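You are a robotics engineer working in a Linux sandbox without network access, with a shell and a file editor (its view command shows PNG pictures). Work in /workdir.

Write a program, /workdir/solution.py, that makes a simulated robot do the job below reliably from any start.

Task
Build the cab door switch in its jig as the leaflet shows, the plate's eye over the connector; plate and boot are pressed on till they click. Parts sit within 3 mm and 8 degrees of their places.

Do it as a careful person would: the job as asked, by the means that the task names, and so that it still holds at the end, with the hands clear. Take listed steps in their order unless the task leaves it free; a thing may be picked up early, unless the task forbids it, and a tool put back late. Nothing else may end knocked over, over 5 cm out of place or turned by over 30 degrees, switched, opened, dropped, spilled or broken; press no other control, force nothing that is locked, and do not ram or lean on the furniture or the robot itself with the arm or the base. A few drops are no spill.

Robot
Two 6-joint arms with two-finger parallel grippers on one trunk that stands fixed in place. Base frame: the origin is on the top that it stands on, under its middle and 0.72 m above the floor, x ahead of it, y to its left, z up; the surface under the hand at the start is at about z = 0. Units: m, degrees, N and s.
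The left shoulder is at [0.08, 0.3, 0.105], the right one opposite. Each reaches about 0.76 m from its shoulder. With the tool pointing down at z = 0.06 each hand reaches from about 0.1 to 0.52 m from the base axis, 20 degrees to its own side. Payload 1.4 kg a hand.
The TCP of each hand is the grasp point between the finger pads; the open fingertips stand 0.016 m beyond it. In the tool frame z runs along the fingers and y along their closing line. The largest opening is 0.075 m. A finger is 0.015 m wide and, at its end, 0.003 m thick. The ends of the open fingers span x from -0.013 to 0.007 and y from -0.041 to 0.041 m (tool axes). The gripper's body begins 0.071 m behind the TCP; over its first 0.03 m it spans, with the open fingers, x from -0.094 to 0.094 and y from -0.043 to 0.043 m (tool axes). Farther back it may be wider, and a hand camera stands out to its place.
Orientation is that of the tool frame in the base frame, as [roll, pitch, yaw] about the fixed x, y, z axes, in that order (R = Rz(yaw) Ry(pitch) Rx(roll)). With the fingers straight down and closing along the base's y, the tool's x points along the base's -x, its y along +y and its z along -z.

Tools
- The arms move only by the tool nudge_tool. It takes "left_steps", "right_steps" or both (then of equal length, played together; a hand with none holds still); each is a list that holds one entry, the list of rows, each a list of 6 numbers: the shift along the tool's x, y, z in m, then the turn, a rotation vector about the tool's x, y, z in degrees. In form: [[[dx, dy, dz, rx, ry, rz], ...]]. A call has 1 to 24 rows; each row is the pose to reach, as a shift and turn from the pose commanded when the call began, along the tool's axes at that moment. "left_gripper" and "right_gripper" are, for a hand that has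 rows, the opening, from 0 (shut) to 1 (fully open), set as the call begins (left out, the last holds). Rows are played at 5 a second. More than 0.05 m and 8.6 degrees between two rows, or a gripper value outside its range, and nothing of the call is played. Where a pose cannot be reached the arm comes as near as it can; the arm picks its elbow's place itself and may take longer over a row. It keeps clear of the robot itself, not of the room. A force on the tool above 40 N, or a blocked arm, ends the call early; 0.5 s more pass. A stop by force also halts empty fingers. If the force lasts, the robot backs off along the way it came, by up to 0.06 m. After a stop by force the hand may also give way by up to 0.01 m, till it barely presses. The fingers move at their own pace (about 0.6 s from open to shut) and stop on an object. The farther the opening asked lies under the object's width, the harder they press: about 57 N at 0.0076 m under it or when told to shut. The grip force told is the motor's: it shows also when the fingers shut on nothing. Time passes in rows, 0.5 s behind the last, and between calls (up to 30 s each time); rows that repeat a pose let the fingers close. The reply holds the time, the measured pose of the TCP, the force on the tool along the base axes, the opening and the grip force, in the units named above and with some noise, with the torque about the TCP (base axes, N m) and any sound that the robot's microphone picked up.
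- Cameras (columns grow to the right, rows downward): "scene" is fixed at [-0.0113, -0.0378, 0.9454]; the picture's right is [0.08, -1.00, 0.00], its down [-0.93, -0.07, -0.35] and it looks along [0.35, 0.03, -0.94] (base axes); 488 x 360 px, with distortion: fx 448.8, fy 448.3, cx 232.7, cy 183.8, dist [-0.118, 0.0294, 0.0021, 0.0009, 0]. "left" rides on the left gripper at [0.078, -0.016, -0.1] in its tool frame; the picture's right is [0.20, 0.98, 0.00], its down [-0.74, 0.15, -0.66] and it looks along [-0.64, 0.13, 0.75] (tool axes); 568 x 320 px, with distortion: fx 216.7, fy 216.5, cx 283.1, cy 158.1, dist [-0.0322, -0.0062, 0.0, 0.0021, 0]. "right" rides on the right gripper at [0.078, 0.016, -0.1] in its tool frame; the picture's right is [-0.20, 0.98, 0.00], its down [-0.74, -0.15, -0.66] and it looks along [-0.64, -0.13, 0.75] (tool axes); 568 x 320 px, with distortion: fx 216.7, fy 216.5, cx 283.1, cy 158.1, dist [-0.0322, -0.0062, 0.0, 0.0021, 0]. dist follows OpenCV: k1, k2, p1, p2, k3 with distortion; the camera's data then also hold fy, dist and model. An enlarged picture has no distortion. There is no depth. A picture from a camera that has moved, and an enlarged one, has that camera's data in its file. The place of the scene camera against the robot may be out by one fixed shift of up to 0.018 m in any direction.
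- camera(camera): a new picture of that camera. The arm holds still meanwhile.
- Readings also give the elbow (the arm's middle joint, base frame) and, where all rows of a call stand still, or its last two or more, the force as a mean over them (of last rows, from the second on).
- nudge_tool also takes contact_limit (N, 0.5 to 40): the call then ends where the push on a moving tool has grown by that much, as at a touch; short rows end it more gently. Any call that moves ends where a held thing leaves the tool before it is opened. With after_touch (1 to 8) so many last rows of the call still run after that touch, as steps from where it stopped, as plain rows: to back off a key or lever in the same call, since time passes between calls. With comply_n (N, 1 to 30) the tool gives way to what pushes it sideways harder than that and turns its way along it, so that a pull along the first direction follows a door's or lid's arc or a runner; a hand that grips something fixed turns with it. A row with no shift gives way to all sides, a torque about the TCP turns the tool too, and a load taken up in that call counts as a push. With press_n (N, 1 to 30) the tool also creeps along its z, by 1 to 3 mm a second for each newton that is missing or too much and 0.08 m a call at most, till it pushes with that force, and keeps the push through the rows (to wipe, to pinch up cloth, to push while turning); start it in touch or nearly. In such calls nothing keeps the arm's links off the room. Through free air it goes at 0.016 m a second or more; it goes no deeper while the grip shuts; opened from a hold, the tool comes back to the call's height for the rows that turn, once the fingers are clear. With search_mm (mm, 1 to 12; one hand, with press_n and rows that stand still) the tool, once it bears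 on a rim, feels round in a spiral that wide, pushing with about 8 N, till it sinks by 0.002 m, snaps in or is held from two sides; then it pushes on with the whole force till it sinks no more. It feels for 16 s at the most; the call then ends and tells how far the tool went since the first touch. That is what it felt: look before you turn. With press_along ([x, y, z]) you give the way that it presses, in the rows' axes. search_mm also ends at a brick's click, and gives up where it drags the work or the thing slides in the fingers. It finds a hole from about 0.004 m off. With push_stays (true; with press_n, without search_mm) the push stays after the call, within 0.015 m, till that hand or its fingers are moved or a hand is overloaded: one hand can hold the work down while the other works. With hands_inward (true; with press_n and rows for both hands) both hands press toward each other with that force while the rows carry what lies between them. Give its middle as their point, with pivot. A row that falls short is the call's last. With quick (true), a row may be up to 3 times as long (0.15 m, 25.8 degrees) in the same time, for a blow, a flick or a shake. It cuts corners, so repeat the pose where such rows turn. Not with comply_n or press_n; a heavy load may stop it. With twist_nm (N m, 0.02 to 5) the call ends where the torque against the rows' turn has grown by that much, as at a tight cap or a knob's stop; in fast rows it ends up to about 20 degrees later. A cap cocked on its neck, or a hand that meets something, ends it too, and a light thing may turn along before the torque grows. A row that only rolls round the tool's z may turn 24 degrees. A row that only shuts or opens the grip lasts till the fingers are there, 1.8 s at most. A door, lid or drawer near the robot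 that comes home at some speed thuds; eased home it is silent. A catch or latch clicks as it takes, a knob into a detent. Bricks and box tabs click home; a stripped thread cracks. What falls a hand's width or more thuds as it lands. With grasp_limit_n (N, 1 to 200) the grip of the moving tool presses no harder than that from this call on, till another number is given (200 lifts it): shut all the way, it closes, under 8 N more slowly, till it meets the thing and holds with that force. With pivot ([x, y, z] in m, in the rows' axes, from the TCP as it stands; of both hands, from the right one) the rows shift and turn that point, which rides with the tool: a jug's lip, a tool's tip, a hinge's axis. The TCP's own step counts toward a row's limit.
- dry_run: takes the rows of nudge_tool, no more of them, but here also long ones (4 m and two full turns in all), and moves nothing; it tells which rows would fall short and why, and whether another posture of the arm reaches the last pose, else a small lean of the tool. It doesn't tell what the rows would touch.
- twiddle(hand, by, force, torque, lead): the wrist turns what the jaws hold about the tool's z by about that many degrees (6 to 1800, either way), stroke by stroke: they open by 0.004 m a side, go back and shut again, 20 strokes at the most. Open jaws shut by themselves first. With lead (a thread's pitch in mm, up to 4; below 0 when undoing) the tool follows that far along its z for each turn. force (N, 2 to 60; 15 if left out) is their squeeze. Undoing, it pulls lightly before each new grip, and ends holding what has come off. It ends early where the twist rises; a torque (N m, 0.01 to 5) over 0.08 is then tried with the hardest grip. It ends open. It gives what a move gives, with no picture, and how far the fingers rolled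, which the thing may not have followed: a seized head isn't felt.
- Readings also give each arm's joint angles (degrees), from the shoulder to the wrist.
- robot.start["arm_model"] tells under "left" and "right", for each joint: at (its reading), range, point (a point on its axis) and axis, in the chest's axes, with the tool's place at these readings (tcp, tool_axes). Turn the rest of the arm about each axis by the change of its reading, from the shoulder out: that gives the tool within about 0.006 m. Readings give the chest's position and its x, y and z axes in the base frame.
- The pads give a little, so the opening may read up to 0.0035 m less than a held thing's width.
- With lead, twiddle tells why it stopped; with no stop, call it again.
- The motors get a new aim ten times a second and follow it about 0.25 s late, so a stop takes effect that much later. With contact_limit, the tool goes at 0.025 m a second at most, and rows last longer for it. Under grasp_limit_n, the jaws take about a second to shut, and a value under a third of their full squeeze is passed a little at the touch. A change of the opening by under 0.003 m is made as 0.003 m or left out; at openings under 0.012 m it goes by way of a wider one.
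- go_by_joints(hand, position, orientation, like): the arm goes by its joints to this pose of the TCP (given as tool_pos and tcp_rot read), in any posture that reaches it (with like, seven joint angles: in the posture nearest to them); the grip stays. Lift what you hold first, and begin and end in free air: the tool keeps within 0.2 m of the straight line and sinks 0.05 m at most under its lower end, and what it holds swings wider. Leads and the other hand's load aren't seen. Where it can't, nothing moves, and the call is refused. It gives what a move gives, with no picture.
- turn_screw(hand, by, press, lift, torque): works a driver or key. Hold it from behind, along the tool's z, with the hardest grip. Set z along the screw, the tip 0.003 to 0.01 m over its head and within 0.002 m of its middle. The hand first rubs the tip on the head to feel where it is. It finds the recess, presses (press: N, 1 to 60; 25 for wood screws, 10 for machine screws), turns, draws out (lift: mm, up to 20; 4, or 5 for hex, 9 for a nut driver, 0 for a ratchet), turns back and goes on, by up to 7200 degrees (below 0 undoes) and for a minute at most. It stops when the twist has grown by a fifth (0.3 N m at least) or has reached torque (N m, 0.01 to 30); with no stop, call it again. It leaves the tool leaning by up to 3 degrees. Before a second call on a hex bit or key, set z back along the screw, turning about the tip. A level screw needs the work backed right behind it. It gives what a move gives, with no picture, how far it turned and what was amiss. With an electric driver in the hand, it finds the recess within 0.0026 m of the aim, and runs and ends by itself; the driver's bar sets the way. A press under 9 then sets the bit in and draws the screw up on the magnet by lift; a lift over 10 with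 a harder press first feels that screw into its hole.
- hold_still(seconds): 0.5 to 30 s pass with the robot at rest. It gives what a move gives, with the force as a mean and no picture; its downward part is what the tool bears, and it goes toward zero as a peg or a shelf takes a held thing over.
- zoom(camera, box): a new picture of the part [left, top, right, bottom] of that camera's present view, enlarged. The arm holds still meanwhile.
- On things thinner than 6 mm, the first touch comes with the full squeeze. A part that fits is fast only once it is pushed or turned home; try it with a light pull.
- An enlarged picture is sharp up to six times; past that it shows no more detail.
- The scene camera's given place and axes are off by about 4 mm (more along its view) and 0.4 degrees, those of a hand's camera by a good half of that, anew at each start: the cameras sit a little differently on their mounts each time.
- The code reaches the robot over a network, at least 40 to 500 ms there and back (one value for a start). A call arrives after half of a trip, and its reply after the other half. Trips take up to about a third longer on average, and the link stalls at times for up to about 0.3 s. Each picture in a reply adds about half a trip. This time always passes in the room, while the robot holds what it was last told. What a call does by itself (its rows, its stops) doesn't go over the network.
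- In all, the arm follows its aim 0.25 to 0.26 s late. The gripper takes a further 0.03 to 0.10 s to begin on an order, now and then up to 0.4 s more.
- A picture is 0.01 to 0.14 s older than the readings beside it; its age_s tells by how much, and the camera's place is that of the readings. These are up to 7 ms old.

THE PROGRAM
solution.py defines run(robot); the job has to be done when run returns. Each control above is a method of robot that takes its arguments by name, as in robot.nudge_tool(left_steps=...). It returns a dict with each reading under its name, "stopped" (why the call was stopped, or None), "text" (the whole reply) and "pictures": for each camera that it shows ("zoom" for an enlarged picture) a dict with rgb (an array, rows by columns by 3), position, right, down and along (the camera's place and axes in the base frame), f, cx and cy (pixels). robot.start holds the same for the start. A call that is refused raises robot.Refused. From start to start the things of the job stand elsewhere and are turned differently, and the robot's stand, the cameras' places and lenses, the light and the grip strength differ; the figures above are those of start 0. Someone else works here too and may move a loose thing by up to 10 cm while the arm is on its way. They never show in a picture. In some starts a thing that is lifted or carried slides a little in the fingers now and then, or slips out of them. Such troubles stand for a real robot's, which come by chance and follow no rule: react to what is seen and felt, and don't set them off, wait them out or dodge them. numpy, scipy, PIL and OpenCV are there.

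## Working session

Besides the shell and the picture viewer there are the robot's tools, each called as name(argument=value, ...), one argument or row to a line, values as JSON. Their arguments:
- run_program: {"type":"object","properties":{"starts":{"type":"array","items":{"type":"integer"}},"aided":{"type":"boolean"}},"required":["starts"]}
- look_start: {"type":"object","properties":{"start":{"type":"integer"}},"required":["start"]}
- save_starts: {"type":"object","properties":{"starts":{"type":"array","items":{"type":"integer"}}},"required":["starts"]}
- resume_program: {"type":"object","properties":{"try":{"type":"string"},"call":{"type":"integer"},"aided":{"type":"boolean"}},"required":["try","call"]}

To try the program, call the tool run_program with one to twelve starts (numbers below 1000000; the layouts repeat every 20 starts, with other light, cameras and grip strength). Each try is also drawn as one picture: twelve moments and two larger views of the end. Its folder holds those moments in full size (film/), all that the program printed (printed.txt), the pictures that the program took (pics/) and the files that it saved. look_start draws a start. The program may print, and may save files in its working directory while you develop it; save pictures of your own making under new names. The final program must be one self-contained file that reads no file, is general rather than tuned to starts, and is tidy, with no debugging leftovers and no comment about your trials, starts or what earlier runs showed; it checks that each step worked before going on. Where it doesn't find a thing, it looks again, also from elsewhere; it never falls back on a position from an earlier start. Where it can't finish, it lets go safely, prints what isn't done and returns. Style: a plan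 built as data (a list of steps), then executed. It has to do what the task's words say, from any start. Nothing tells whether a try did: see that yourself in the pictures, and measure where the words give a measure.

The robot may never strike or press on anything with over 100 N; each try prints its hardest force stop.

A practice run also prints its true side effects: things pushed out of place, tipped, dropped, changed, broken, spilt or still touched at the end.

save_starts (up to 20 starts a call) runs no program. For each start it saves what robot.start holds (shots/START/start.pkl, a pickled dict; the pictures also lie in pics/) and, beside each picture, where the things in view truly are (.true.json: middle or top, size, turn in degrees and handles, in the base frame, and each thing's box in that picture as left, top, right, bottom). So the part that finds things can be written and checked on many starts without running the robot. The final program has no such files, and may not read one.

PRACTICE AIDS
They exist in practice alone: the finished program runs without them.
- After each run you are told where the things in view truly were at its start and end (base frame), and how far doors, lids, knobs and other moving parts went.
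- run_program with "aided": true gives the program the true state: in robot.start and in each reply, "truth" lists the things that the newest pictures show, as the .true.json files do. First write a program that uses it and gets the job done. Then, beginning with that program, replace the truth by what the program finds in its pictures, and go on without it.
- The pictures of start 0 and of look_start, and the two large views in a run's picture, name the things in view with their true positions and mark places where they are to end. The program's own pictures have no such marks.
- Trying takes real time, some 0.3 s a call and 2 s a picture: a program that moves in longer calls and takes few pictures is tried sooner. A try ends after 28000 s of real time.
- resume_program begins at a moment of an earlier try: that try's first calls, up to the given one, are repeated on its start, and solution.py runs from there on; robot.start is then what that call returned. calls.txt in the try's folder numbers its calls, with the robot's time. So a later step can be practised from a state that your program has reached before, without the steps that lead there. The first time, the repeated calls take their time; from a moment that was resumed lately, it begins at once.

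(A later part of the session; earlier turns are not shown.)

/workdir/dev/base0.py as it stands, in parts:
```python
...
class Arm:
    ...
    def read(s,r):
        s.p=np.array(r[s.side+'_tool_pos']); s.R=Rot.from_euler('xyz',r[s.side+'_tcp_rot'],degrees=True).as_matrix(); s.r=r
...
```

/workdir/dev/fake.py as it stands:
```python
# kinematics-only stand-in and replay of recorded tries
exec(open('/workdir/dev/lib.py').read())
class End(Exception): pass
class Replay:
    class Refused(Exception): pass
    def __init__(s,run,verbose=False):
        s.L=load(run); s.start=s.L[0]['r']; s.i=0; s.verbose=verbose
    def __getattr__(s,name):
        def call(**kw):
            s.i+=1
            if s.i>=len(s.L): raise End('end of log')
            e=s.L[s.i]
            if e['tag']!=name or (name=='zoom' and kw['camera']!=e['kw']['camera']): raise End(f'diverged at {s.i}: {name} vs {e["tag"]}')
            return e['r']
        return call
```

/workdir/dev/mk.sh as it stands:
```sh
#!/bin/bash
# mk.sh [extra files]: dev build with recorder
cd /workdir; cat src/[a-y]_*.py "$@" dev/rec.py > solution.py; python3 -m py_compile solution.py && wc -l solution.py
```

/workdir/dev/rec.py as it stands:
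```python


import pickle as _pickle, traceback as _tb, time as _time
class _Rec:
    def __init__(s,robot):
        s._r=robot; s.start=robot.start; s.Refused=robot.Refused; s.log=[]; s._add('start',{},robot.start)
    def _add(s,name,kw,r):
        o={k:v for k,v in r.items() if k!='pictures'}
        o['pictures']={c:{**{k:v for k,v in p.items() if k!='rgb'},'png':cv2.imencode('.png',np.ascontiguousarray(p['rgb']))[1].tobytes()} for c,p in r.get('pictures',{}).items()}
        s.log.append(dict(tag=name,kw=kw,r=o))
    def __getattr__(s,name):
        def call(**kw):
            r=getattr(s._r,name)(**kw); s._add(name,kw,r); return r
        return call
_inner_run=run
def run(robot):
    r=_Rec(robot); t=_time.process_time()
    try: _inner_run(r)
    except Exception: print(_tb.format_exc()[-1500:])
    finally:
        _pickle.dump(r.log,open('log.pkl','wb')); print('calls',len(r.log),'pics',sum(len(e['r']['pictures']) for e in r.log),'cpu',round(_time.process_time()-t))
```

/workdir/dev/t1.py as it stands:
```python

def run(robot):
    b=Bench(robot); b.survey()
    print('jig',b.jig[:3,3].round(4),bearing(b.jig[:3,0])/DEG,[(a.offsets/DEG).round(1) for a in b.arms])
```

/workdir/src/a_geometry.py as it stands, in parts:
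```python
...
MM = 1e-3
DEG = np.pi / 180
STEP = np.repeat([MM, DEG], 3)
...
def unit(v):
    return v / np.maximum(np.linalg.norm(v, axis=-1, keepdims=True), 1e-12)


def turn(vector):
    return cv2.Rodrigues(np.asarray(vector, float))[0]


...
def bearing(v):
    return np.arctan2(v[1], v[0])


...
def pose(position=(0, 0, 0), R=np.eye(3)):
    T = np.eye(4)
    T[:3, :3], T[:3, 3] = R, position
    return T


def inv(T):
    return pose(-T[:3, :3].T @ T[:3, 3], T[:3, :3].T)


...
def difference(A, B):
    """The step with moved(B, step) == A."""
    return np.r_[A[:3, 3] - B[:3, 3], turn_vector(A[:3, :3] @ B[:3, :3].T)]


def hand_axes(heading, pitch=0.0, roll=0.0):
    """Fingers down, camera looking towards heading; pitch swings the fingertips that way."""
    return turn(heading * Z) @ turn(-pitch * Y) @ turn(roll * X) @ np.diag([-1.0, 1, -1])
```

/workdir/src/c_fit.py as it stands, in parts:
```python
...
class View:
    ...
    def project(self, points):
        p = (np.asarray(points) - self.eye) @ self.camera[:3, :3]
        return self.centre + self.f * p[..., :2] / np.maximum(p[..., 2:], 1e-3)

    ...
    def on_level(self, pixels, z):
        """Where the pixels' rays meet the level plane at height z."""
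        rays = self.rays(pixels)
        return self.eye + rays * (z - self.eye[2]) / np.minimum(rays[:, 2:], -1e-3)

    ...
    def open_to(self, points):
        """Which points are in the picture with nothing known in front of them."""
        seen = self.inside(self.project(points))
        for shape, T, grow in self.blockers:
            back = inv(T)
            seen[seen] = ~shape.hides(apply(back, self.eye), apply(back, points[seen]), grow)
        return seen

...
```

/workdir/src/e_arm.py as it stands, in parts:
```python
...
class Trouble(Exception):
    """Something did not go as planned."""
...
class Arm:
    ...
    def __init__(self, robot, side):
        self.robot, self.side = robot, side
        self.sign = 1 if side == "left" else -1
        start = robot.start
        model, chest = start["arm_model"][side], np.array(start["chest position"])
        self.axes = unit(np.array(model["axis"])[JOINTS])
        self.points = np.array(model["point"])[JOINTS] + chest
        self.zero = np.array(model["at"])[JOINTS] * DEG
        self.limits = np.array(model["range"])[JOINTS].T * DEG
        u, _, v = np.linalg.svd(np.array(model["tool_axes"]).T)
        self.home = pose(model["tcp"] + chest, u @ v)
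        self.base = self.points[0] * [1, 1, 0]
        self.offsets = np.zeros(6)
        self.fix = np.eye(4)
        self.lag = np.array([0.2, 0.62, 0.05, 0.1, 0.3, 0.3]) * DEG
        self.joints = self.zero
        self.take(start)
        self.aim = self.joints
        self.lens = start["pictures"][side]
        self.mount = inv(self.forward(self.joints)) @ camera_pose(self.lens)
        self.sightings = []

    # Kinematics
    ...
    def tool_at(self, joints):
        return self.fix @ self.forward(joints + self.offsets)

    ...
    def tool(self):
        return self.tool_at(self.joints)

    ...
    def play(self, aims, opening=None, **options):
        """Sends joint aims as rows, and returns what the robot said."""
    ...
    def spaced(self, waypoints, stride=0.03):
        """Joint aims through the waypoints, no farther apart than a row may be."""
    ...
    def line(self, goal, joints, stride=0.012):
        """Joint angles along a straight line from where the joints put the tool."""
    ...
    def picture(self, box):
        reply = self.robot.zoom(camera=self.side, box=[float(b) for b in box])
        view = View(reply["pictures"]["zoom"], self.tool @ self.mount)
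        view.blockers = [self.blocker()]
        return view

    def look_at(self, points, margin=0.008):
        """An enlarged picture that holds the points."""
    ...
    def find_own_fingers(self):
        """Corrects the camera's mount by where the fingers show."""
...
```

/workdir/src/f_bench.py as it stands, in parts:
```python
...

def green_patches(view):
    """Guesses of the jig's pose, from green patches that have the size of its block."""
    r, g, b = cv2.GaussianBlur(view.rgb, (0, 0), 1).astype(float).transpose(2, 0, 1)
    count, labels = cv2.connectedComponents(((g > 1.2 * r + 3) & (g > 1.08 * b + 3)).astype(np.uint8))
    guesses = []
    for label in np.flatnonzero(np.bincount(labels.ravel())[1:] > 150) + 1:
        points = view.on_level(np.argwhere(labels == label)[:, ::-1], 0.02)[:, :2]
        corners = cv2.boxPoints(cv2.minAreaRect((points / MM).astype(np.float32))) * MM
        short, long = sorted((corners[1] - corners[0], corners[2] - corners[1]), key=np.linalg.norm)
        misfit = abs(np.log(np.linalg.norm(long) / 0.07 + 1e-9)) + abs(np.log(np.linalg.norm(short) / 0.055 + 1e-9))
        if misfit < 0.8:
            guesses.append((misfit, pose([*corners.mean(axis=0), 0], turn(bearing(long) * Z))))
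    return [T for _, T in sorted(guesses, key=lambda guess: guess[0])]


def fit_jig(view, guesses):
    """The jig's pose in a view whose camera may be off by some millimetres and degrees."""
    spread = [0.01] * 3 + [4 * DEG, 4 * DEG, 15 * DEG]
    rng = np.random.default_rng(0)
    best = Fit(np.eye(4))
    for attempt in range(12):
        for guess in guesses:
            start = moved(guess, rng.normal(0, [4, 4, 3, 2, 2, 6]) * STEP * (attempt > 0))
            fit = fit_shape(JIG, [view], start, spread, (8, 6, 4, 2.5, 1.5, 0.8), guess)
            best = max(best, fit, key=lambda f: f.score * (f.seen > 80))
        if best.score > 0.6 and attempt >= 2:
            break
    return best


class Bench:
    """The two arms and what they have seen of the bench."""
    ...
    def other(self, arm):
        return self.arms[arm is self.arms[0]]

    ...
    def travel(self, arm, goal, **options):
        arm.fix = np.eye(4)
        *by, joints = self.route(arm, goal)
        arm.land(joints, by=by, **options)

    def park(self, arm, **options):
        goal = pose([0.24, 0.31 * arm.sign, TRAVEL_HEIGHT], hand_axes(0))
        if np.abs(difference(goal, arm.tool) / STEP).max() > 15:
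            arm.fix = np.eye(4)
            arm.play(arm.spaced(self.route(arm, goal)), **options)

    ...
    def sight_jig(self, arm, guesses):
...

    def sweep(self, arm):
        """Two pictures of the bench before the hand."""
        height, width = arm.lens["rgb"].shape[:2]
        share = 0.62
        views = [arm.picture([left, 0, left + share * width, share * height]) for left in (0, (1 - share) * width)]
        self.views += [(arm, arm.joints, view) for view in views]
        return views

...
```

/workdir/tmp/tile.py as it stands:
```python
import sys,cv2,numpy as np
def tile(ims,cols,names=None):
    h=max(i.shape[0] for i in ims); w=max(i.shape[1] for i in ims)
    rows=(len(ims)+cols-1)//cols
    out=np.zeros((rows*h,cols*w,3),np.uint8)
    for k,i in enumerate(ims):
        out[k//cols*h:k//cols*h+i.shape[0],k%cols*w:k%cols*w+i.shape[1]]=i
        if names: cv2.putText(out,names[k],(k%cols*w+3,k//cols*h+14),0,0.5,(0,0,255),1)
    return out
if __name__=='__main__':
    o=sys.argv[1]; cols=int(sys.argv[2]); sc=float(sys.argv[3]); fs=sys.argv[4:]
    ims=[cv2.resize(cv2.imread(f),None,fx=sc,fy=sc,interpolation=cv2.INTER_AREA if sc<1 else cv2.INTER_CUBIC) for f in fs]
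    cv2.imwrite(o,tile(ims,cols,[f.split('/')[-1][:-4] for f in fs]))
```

run_program(
  starts=[0,7],
  aided=true,
)

```text
start 0: the program ran to its end; ended at 22 s after 14 calls; force stops 0; side effects: none; picture: runs/009_start0/film.png
truly, at the start (base frame, m): brown switch housing middle [0.293, -0.046, 0.018], turned -62.0 degrees; coil spring middle [0.441, 0.177, 0.013], turned -111.0 degrees; white plunger middle [0.44, 0.074, 0.015], turned -130.0 degrees; steel switch plate middle [0.186, -0.009, 0.006], turned -108.0 degrees; black rubber boot middle [0.169, -0.113, 0.011], turned -22.0 degrees; boot tip middle [0.388, 0.31, 0.018], slid to 0.0 (shut 0.0, open 0.004); grey switch cover middle [0.401, 0.306, 0.008], turned -16.0 degrees; boot tip middle [0.378, 0.38, 0.018], slid to 0.0 (shut 0.0, open 0.004); grey switch cover middle [0.392, 0.381, 0.008], turned 6.0 degrees; grey switch cover middle [0.291, 0.308, 0.008], turned 11.0 degrees; small kit board middle [0.338, 0.195, 0.011], turned -90.0 degrees; grey switch cover middle [0.282, 0.373, 0.008], turned -10.0 degrees; red thumb screw middle [0.418, 0.49, 0.024], turned -90.0 degrees; red thumb screw middle [0.418, 0.53, 0.024], turned -90.0 degrees; screw holder middle [0.418, 0.55, 0.008], turned -90.0 degrees; red thumb screw middle [0.418, 0.57, 0.024], turned -90.0 degrees
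truly, at the end (base frame, m): brown switch housing middle [0.293, -0.046, 0.018], turned -62.0 degrees; coil spring middle [0.441, 0.177, 0.013], turned -111.0 degrees; white plunger middle [0.44, 0.074, 0.015], turned -130.0 degrees; steel switch plate middle [0.186, -0.009, 0.006], turned -108.0 degrees; black rubber boot middle [0.169, -0.113, 0.011], turned -22.0 degrees; grey switch cover middle [0.291, 0.308, 0.008], turned 11.0 degrees; grey switch cover middle [0.282, 0.373, 0.008], turned -10.0 degrees; small kit board middle [0.338, 0.195, 0.011], turned -90.0 degrees; boot tip middle [0.388, 0.31, 0.018], slid to 0.0 (shut 0.0, open 0.004); boot tip middle [0.378, 0.38, 0.018], slid to 0.0 (shut 0.0, open 0.004); grey switch cover middle [0.401, 0.306, 0.008], turned -16.0 degrees; grey switch cover middle [0.392, 0.381, 0.008], turned 6.0 degrees; red thumb screw middle [0.418, 0.49, 0.024], turned -90.0 degrees; red thumb screw middle [0.418, 0.53, 0.024], turned -90.0 degrees; screw holder middle [0.418, 0.55, 0.008], turned -90.0 degrees; red thumb screw middle [0.418, 0.57, 0.024], turned -90.0 degrees
truly, parts that move: boot tip slides from 0 (shut) to 4 (open) mm: 0 at the start, 0 to 0 on the way, 0 at the end
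fingers True
Traceback (most recent call last):
  File "solution.py", line 758, in run
    try: _inner_run(r)
         ~~~~~~~~~~^^^
  File "solution.py", line 739, in run
    b=Bench(robot); b.survey()
                    ~~~~~~~~^^
  File "solution.py", line 730, in survey
    raise Trouble("no jig")
<run_path>.Trouble: no jig

calls 15 pics 11 cpu 2

start 7: the program ran to its end; ended at 19 s after 14 calls; force stops 0; side effects: none; picture: runs/009_start7/film.png
truly, at the start (base frame, m): brown switch housing middle [0.351, -0.065, 0.018], turned 75.0 degrees; coil spring middle [0.295, 0.11, 0.013], turned -103.0 degrees; white plunger middle [0.17, -0.136, 0.015], turned 75.0 degrees; steel switch plate middle [0.122, 0.203, 0.015], turned -90.0 degrees; black rubber boot middle [0.084, -0.048, 0.011], turned -33.0 degrees; grey switch cover middle [0.301, 0.306, 0.008], turned -16.0 degrees; boot tip middle [0.288, 0.31, 0.018], slid to 0.0 (shut 0.0, open 0.004); boot tip middle [0.278, 0.38, 0.018], slid to 0.0 (shut 0.0, open 0.004); grey switch cover middle [0.292, 0.381, 0.008], turned 6.0 degrees; grey switch cover middle [0.191, 0.308, 0.008], turned 11.0 degrees; small kit board middle [0.168, 0.176, 0.011], turned -81.0 degrees; leaflet middle [0.501, -0.053, 0.133], turned -89.0 degrees; grey switch cover middle [0.182, 0.373, 0.008], turned -10.0 degrees; boot tip middle [0.168, 0.375, 0.018], slid to 0.0 (shut 0.0, open 0.004); red thumb screw middle [0.318, 0.49, 0.024], turned -90.0 degrees; red thumb screw middle [0.318, 0.53, 0.024], turned -90.0 degrees
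truly, at the end (base frame, m): brown switch housing middle [0.351, -0.065, 0.018], turned 75.0 degrees; coil spring middle [0.295, 0.11, 0.013], turned -103.0 degrees; white plunger middle [0.17, -0.136, 0.015], turned 75.0 degrees; steel switch plate middle [0.122, 0.203, 0.015], turned -90.0 degrees; black rubber boot middle [0.084, -0.048, 0.011], turned -33.0 degrees; boot tip middle [0.288, 0.31, 0.018], slid to 0.0 (shut 0.0, open 0.004); small kit board middle [0.168, 0.176, 0.011], turned -81.0 degrees; grey switch cover middle [0.191, 0.308, 0.008], turned 11.0 degrees; grey switch cover middle [0.301, 0.306, 0.008], turned -16.0 degrees; boot tip middle [0.278, 0.38, 0.018], slid to 0.0 (shut 0.0, open 0.004); boot tip middle [0.168, 0.375, 0.018], slid to 0.0 (shut 0.0, open 0.004); grey switch cover middle [0.182, 0.373, 0.008], turned -10.0 degrees; grey switch cover middle [0.292, 0.381, 0.008], turned 6.0 degrees; leaflet middle [0.501, -0.053, 0.133], turned -89.0 degrees; red thumb screw middle [0.318, 0.49, 0.024], turned -90.0 degrees; red thumb screw middle [0.318, 0.53, 0.024], turned -90.0 degrees
truly, parts that move: boot tip slides from 0 (shut) to 4 (open) mm: 0 at the start, 0 to 0 on the way, 0 at the end
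fingers True
Traceback (most recent call last):
  File "solution.py", line 758, in run
    try: _inner_run(r)
         ~~~~~~~~~~^^^
  File "solution.py", line 739, in run
    b=Bench(robot); b.survey()
                    ~~~~~~~~^^
  File "solution.py", line 730, in survey
    raise Trouble("no jig")
<run_path>.Trouble: no jig

calls 15 pics 11 cpu 2
```

```bash
cd /workdir; python3 tmp/tile.py tmp/a.png 4 0.8 $(ls runs/009_start0/pics/*zoom.png | head -8) $(ls runs/009_start7/pics/*zoom.png | head -8)
```

```text
(no output)
```

View /workdir/tmp/a.png

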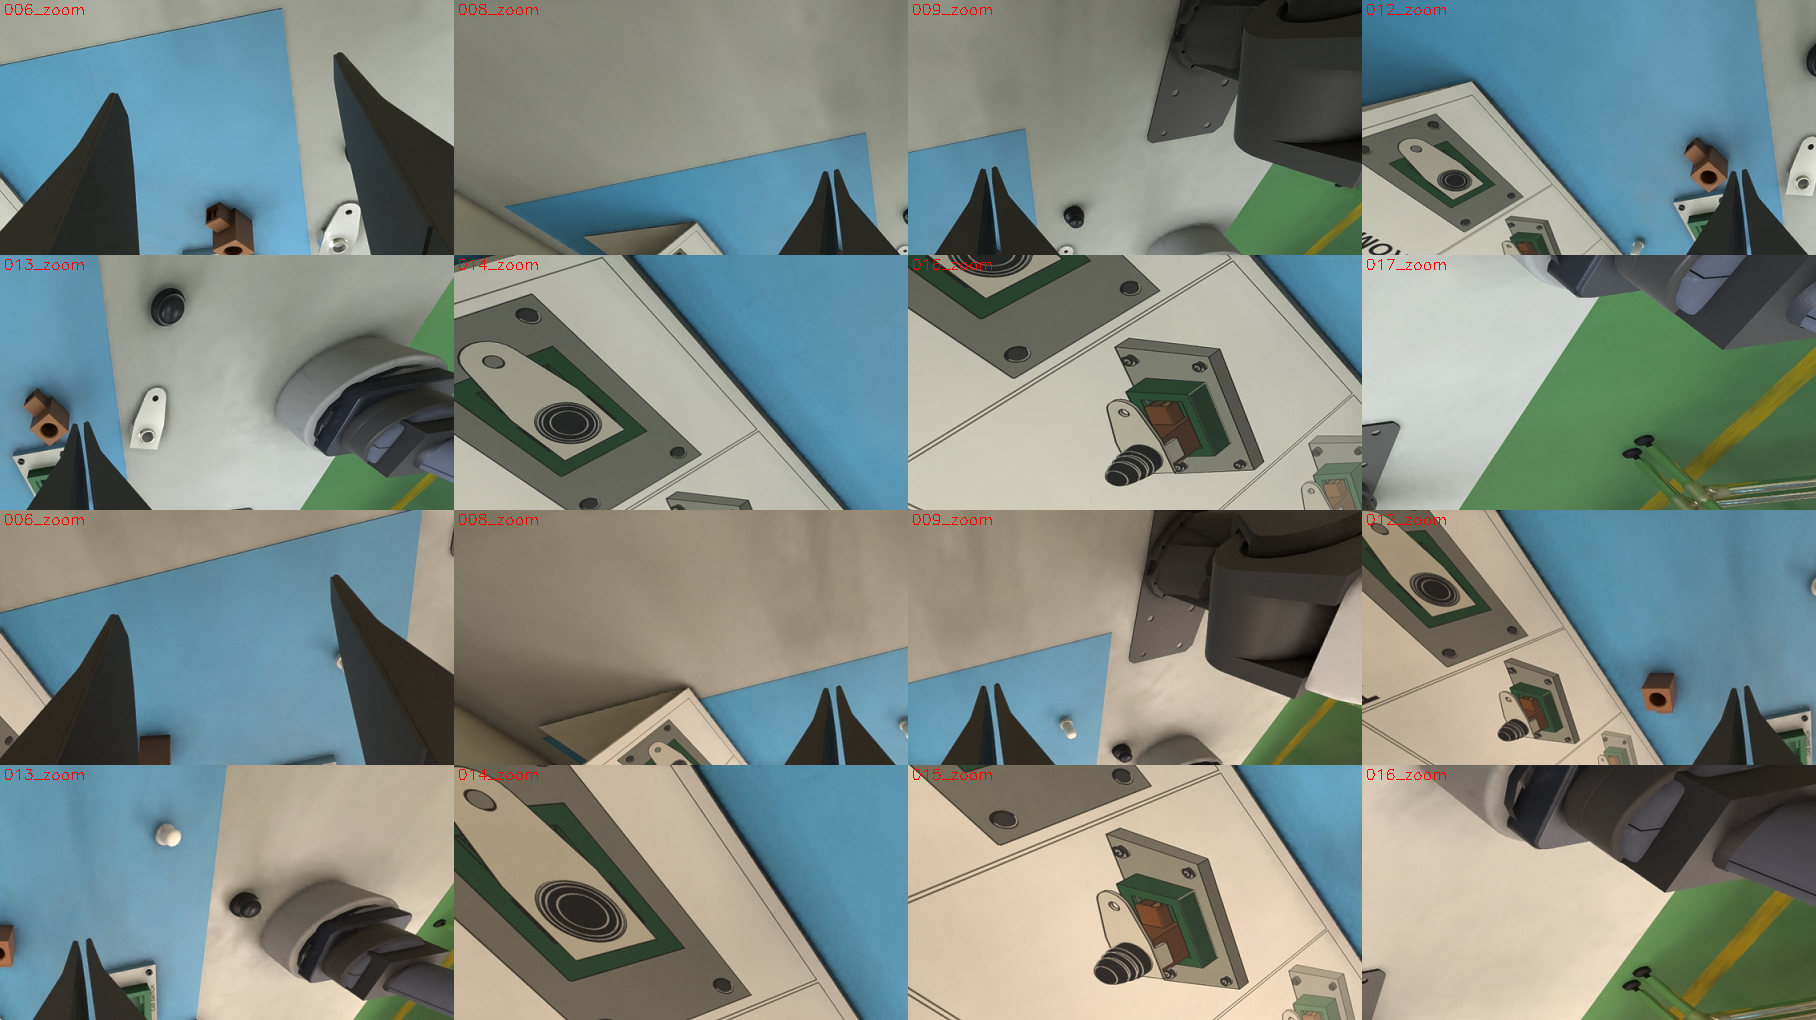

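```bash
cd /workdir; python3 - <<'E'
s=open('/workdir/src/f_bench.py').read()
a=s.index("def green_patches"); b=s.index("def fit_jig")
s=s[:a]+'''def green_patches(view):
    """The middles of the green patches that may be the jig's block, or a part of it."""
    r, g, b = cv2.GaussianBlur(view.rgb, (0, 0), 1).astype(float).transpose(2, 0, 1)
    count, labels = cv2.connectedComponents(((g > 1.15 * r + 3) & (g > 1.08 * b + 3)).astype(np.uint8))
    patches = []
    for label in np.flatnonzero(np.bincount(labels.ravel())[1:] > 300) + 1:
        points = view.on_level(np.argwhere(labels == label)[:, ::-1], 0.02)[:, :2]
        corners = cv2.boxPoints(cv2.minAreaRect((points / MM).astype(np.float32))) * MM
        short, long = sorted((corners[1] - corners[0], corners[2] - corners[1]), key=np.linalg.norm)
        x, y = corners.mean(axis=0)
        if 0.04 < np.linalg.norm(long) < 0.1 and np.linalg.norm(short) > 0.018 and 0.08 < x < 0.5 and abs(y) < 0.3:
            patches.append(pose([x, y, 0], turn(bearing(long) * Z)))
    return patches


'''+s[b:]
a=s.index("    def sweep(self")
s=s[:a]+'''    def sweep(self, arm, x, y, heading):
        """Takes the hand to a place and pictures the band of bench before its fingers."""
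        self.travel(arm, pose([x, y, 0.135], hand_axes(heading)), opening=0.075)
        arm.knows_fingers = arm.knows_fingers or arm.find_own_fingers()
        height, width = arm.lens["rgb"].shape[:2]
        for left in (0.04, 0.46):
            self.views.append((arm, arm.joints, arm.picture([left * width, 0, (left + 0.5) * width, 0.5 * height])))

    def find_jig(self, arm):
        patches = sorted((T for _, _, view in self.views for T in green_patches(view)), key=lambda T: T[0, 3])
        for patch in patches[:6]:
            self.travel(arm, pose([0.25, patch[1, 3] + 0.02 * arm.sign, 0.135], hand_axes(-arm.sign * 90 * DEG)))
            for guess in green_patches(arm.look_at(patch[:3, 3] + 0.07 * np.array([X, -X, Y, -Y]))):
                if self.sight_jig(arm, [guess @ pose(R=turn(k * 90 * DEG * Z)) for k in range(4)]):
                    return
        raise Trouble("the jig is nowhere to be seen")

    def survey(self):
        for arm in self.arms:
            arm.play(arm.spaced(arm.line(pose([0.24, *arm.tool[1:3, 3]], arm.tool[:3, :3]), arm.joints, 0.03)))
        for arm in self.arms[::-1]:
            self.park(self.other(arm))
            for y in (0.27, 0.12, -0.03):
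                self.sweep(arm, 0.25, y * arm.sign, -arm.sign * 90 * DEG)
        self.find_jig(self.arms[0])
        for arm in self.arms:
            self.park(self.other(arm))
            for swing, height in ((50, 0.125), (-10, 0.085), (-75, 0.11))[len(arm.sightings):]:
                R = hand_axes(bearing(self.jig[:3, 3] - arm.base) - arm.sign * swing * DEG)
                self.travel(arm, pose(self.jig[:3, 3] + 0.02 * R[:, 0] + height * Z, R))
                print(self.sight_jig(arm, [self.jig]),end=' ')
        self.park(self.arms[1])
'''
open('/workdir/src/f_bench.py','w').write(s)
s=open('/workdir/src/e_arm.py').read()
s=s.replace("        self.sightings = []\n","        self.knows_fingers = False\n        self.sightings = []\n")
open('/workdir/src/e_arm.py','w').write(s)
E
dev/mk.sh dev/t1.py
```

```text
761 solution.py
```

run_program(
  starts=[0],
  aided=true,
)

```text
start 0: the program ran to its end; ended at 86 s after 42 calls; force stops 0; side effects: none; picture: runs/010_start0/film.png
truly, at the start (base frame, m): brown switch housing middle [0.293, -0.046, 0.018], turned -62.0 degrees; coil spring middle [0.441, 0.177, 0.013], turned -111.0 degrees; white plunger middle [0.44, 0.074, 0.015], turned -130.0 degrees; steel switch plate middle [0.186, -0.009, 0.006], turned -108.0 degrees; black rubber boot middle [0.169, -0.113, 0.011], turned -22.0 degrees; boot tip middle [0.388, 0.31, 0.018], slid to 0.0 (shut 0.0, open 0.004); grey switch cover middle [0.401, 0.306, 0.008], turned -16.0 degrees; boot tip middle [0.378, 0.38, 0.018], slid to 0.0 (shut 0.0, open 0.004); grey switch cover middle [0.392, 0.381, 0.008], turned 6.0 degrees; grey switch cover middle [0.291, 0.308, 0.008], turned 11.0 degrees; small kit board middle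 [0.338, 0.195, 0.011], turned -90.0 degrees; grey switch cover middle [0.282, 0.373, 0.008], turned -10.0 degrees; red thumb screw middle [0.418, 0.49, 0.024], turned -90.0 degrees; red thumb screw middle [0.418, 0.53, 0.024], turned -90.0 degrees; screw holder middle [0.418, 0.55, 0.008], turned -90.0 degrees; red thumb screw middle [0.418, 0.57, 0.024], turned -90.0 degrees
truly, at the end (base frame, m): brown switch housing middle [0.293, -0.046, 0.018], turned -62.0 degrees; coil spring middle [0.441, 0.177, 0.013], turned -111.0 degrees; white plunger middle [0.44, 0.074, 0.015], turned -130.0 degrees; steel switch plate middle [0.186, -0.009, 0.006], turned -108.0 degrees; black rubber boot middle [0.169, -0.113, 0.011], turned -22.0 degrees; grey switch cover middle [0.291, 0.308, 0.008], turned 11.0 degrees; grey switch cover middle [0.282, 0.373, 0.008], turned -10.0 degrees; boot tip middle [0.388, 0.31, 0.018], slid to 0.0 (shut 0.0, open 0.004); small kit board middle [0.338, 0.195, 0.011], turned -90.0 degrees; boot tip middle [0.378, 0.38, 0.018], slid to 0.0 (shut 0.0, open 0.004); grey switch cover middle [0.401, 0.306, 0.008], turned -16.0 degrees; grey switch cover middle [0.392, 0.381, 0.008], turned 6.0 degrees; red thumb screw middle [0.418, 0.49, 0.024], turned -90.0 degrees; red thumb screw middle [0.418, 0.53, 0.024], turned -90.0 degrees; screw holder middle [0.418, 0.55, 0.008], turned -90.0 degrees; red thumb screw middle [0.418, 0.57, 0.024], turned -90.0 degrees
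truly, parts that move: boot tip slides from 0 (shut) to 4 (open) mm: 0 at the start, 0 to 0 on the way, 0 at the end
True True True True True jig [0.326 0.067 0.   ] -90.84335640898415 [array([-0.4,  0. ,  0.5, -1.5, -0.4,  1.1]), array([-0.7, -0.8,  0.3, -1.1, -0.8,  1.1])]
calls 43 pics 24 cpu 2
```

```bash
cd /workdir; cat >> dev/fake.py <<'E'
NAMES={'housing':'brown switch housing','spring':'coil spring','plunger':'white plunger','plate':'steel switch plate','boot':'black rubber boot'}
def true_things(L):
    D={}
    for e in L:
        for t in e['r'].get('truth',[]): D.setdefault(t['name'],t)
    return D
def mosaic(views,sc=1500):
    xs=np.arange(0.56,0.0,-1/sc); ys=np.arange(0.4,-0.4,-1/sc); P=np.stack(np.broadcast_arrays(xs[:,None],ys[None],0.0),-1)
    out=np.zeros(P.shape,np.float32); best=np.zeros(P.shape[:2])
    for v in views:
        px=v.project(P); ok=v.open_to(P.reshape(-1,3)).reshape(P.shape[:2])
        w=ok*(-unit(P-v.eye)[...,2]); im=cv2.remap(v.rgb,px.astype(np.float32),None,cv2.INTER_LINEAR)
        out[w>best]=im[w>best]; best=np.maximum(best,w)
    return out[:,:,::-1].astype(np.uint8).copy(),lambda p:(int((0.4-p[1])*sc),int((0.56-p[0])*sc))
def refresh(b):
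    for arm,q,v in b.views:
        T=arm.tool_at(q); v.camera=T@arm.mount; v.blockers=[(v.blockers[0][0],T,v.blockers[0][2])]
    return [v for _,_,v in b.views]
E
cat > tmp/v.py <<'E'
exec(open('/workdir/dev/fake.py').read())
r=Replay('010_start0'); b=Bench(r); b.survey(); print()
for arm in b.arms:
    for q,j,inf in arm.sightings: print(arm.side,(difference(arm.tool_at(q)@arm.mount@j,b.jig)/STEP).round(2),(np.sqrt(np.diag(np.linalg.inv(inf)))/STEP).round(2),(q/DEG).round())
im,at=mosaic(refresh(b))
for n,t in true_things(r.L).items(): cv2.circle(im,at(t['centre']),3,(0,0,255),-1)
cv2.imwrite('tmp/a.png',im)
E
time python3 tmp/v.py
```

```text
True True True True True 
right [0.71 0.01 0.8  0.19 0.12 0.04] [0.23 0.2  0.4  0.3  0.32 0.15] [ 64.  37.  53.  87.  90. -26.]
right [-0.69  0.53  0.04 -0.05  0.11  0.02] [0.16 0.1  0.26 0.24 0.27 0.12] [54. 50. 42. 87. 90.  9.]
right [-0.1  -0.5  -0.73  0.18  0.39 -0.06] [0.19 0.11 0.32 0.31 0.3  0.15] [52. 43. 48. 87. 90. 71.]
left [ 0.11 -0.62  0.34  0.05 -0.28 -0.02] [0.13 0.2  0.4  0.3  0.42 0.13] [ 44.  21.  79.  80.  90. -47.]
left [ 0.01 -0.34  0.48 -0.01  0.25 -0.06] [0.16 0.09 0.24 0.26 0.24 0.13] [41. 24. 85. 72. 91.  9.]
left [-0.07  1.16 -0.98  0.05  0.06  0.14] [0.18 0.14 0.34 0.29 0.35 0.13] [38. 20. 85. 76. 91. 71.]
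real	0m6.020s
user	0m8.514s
sys	0m0.397s
```

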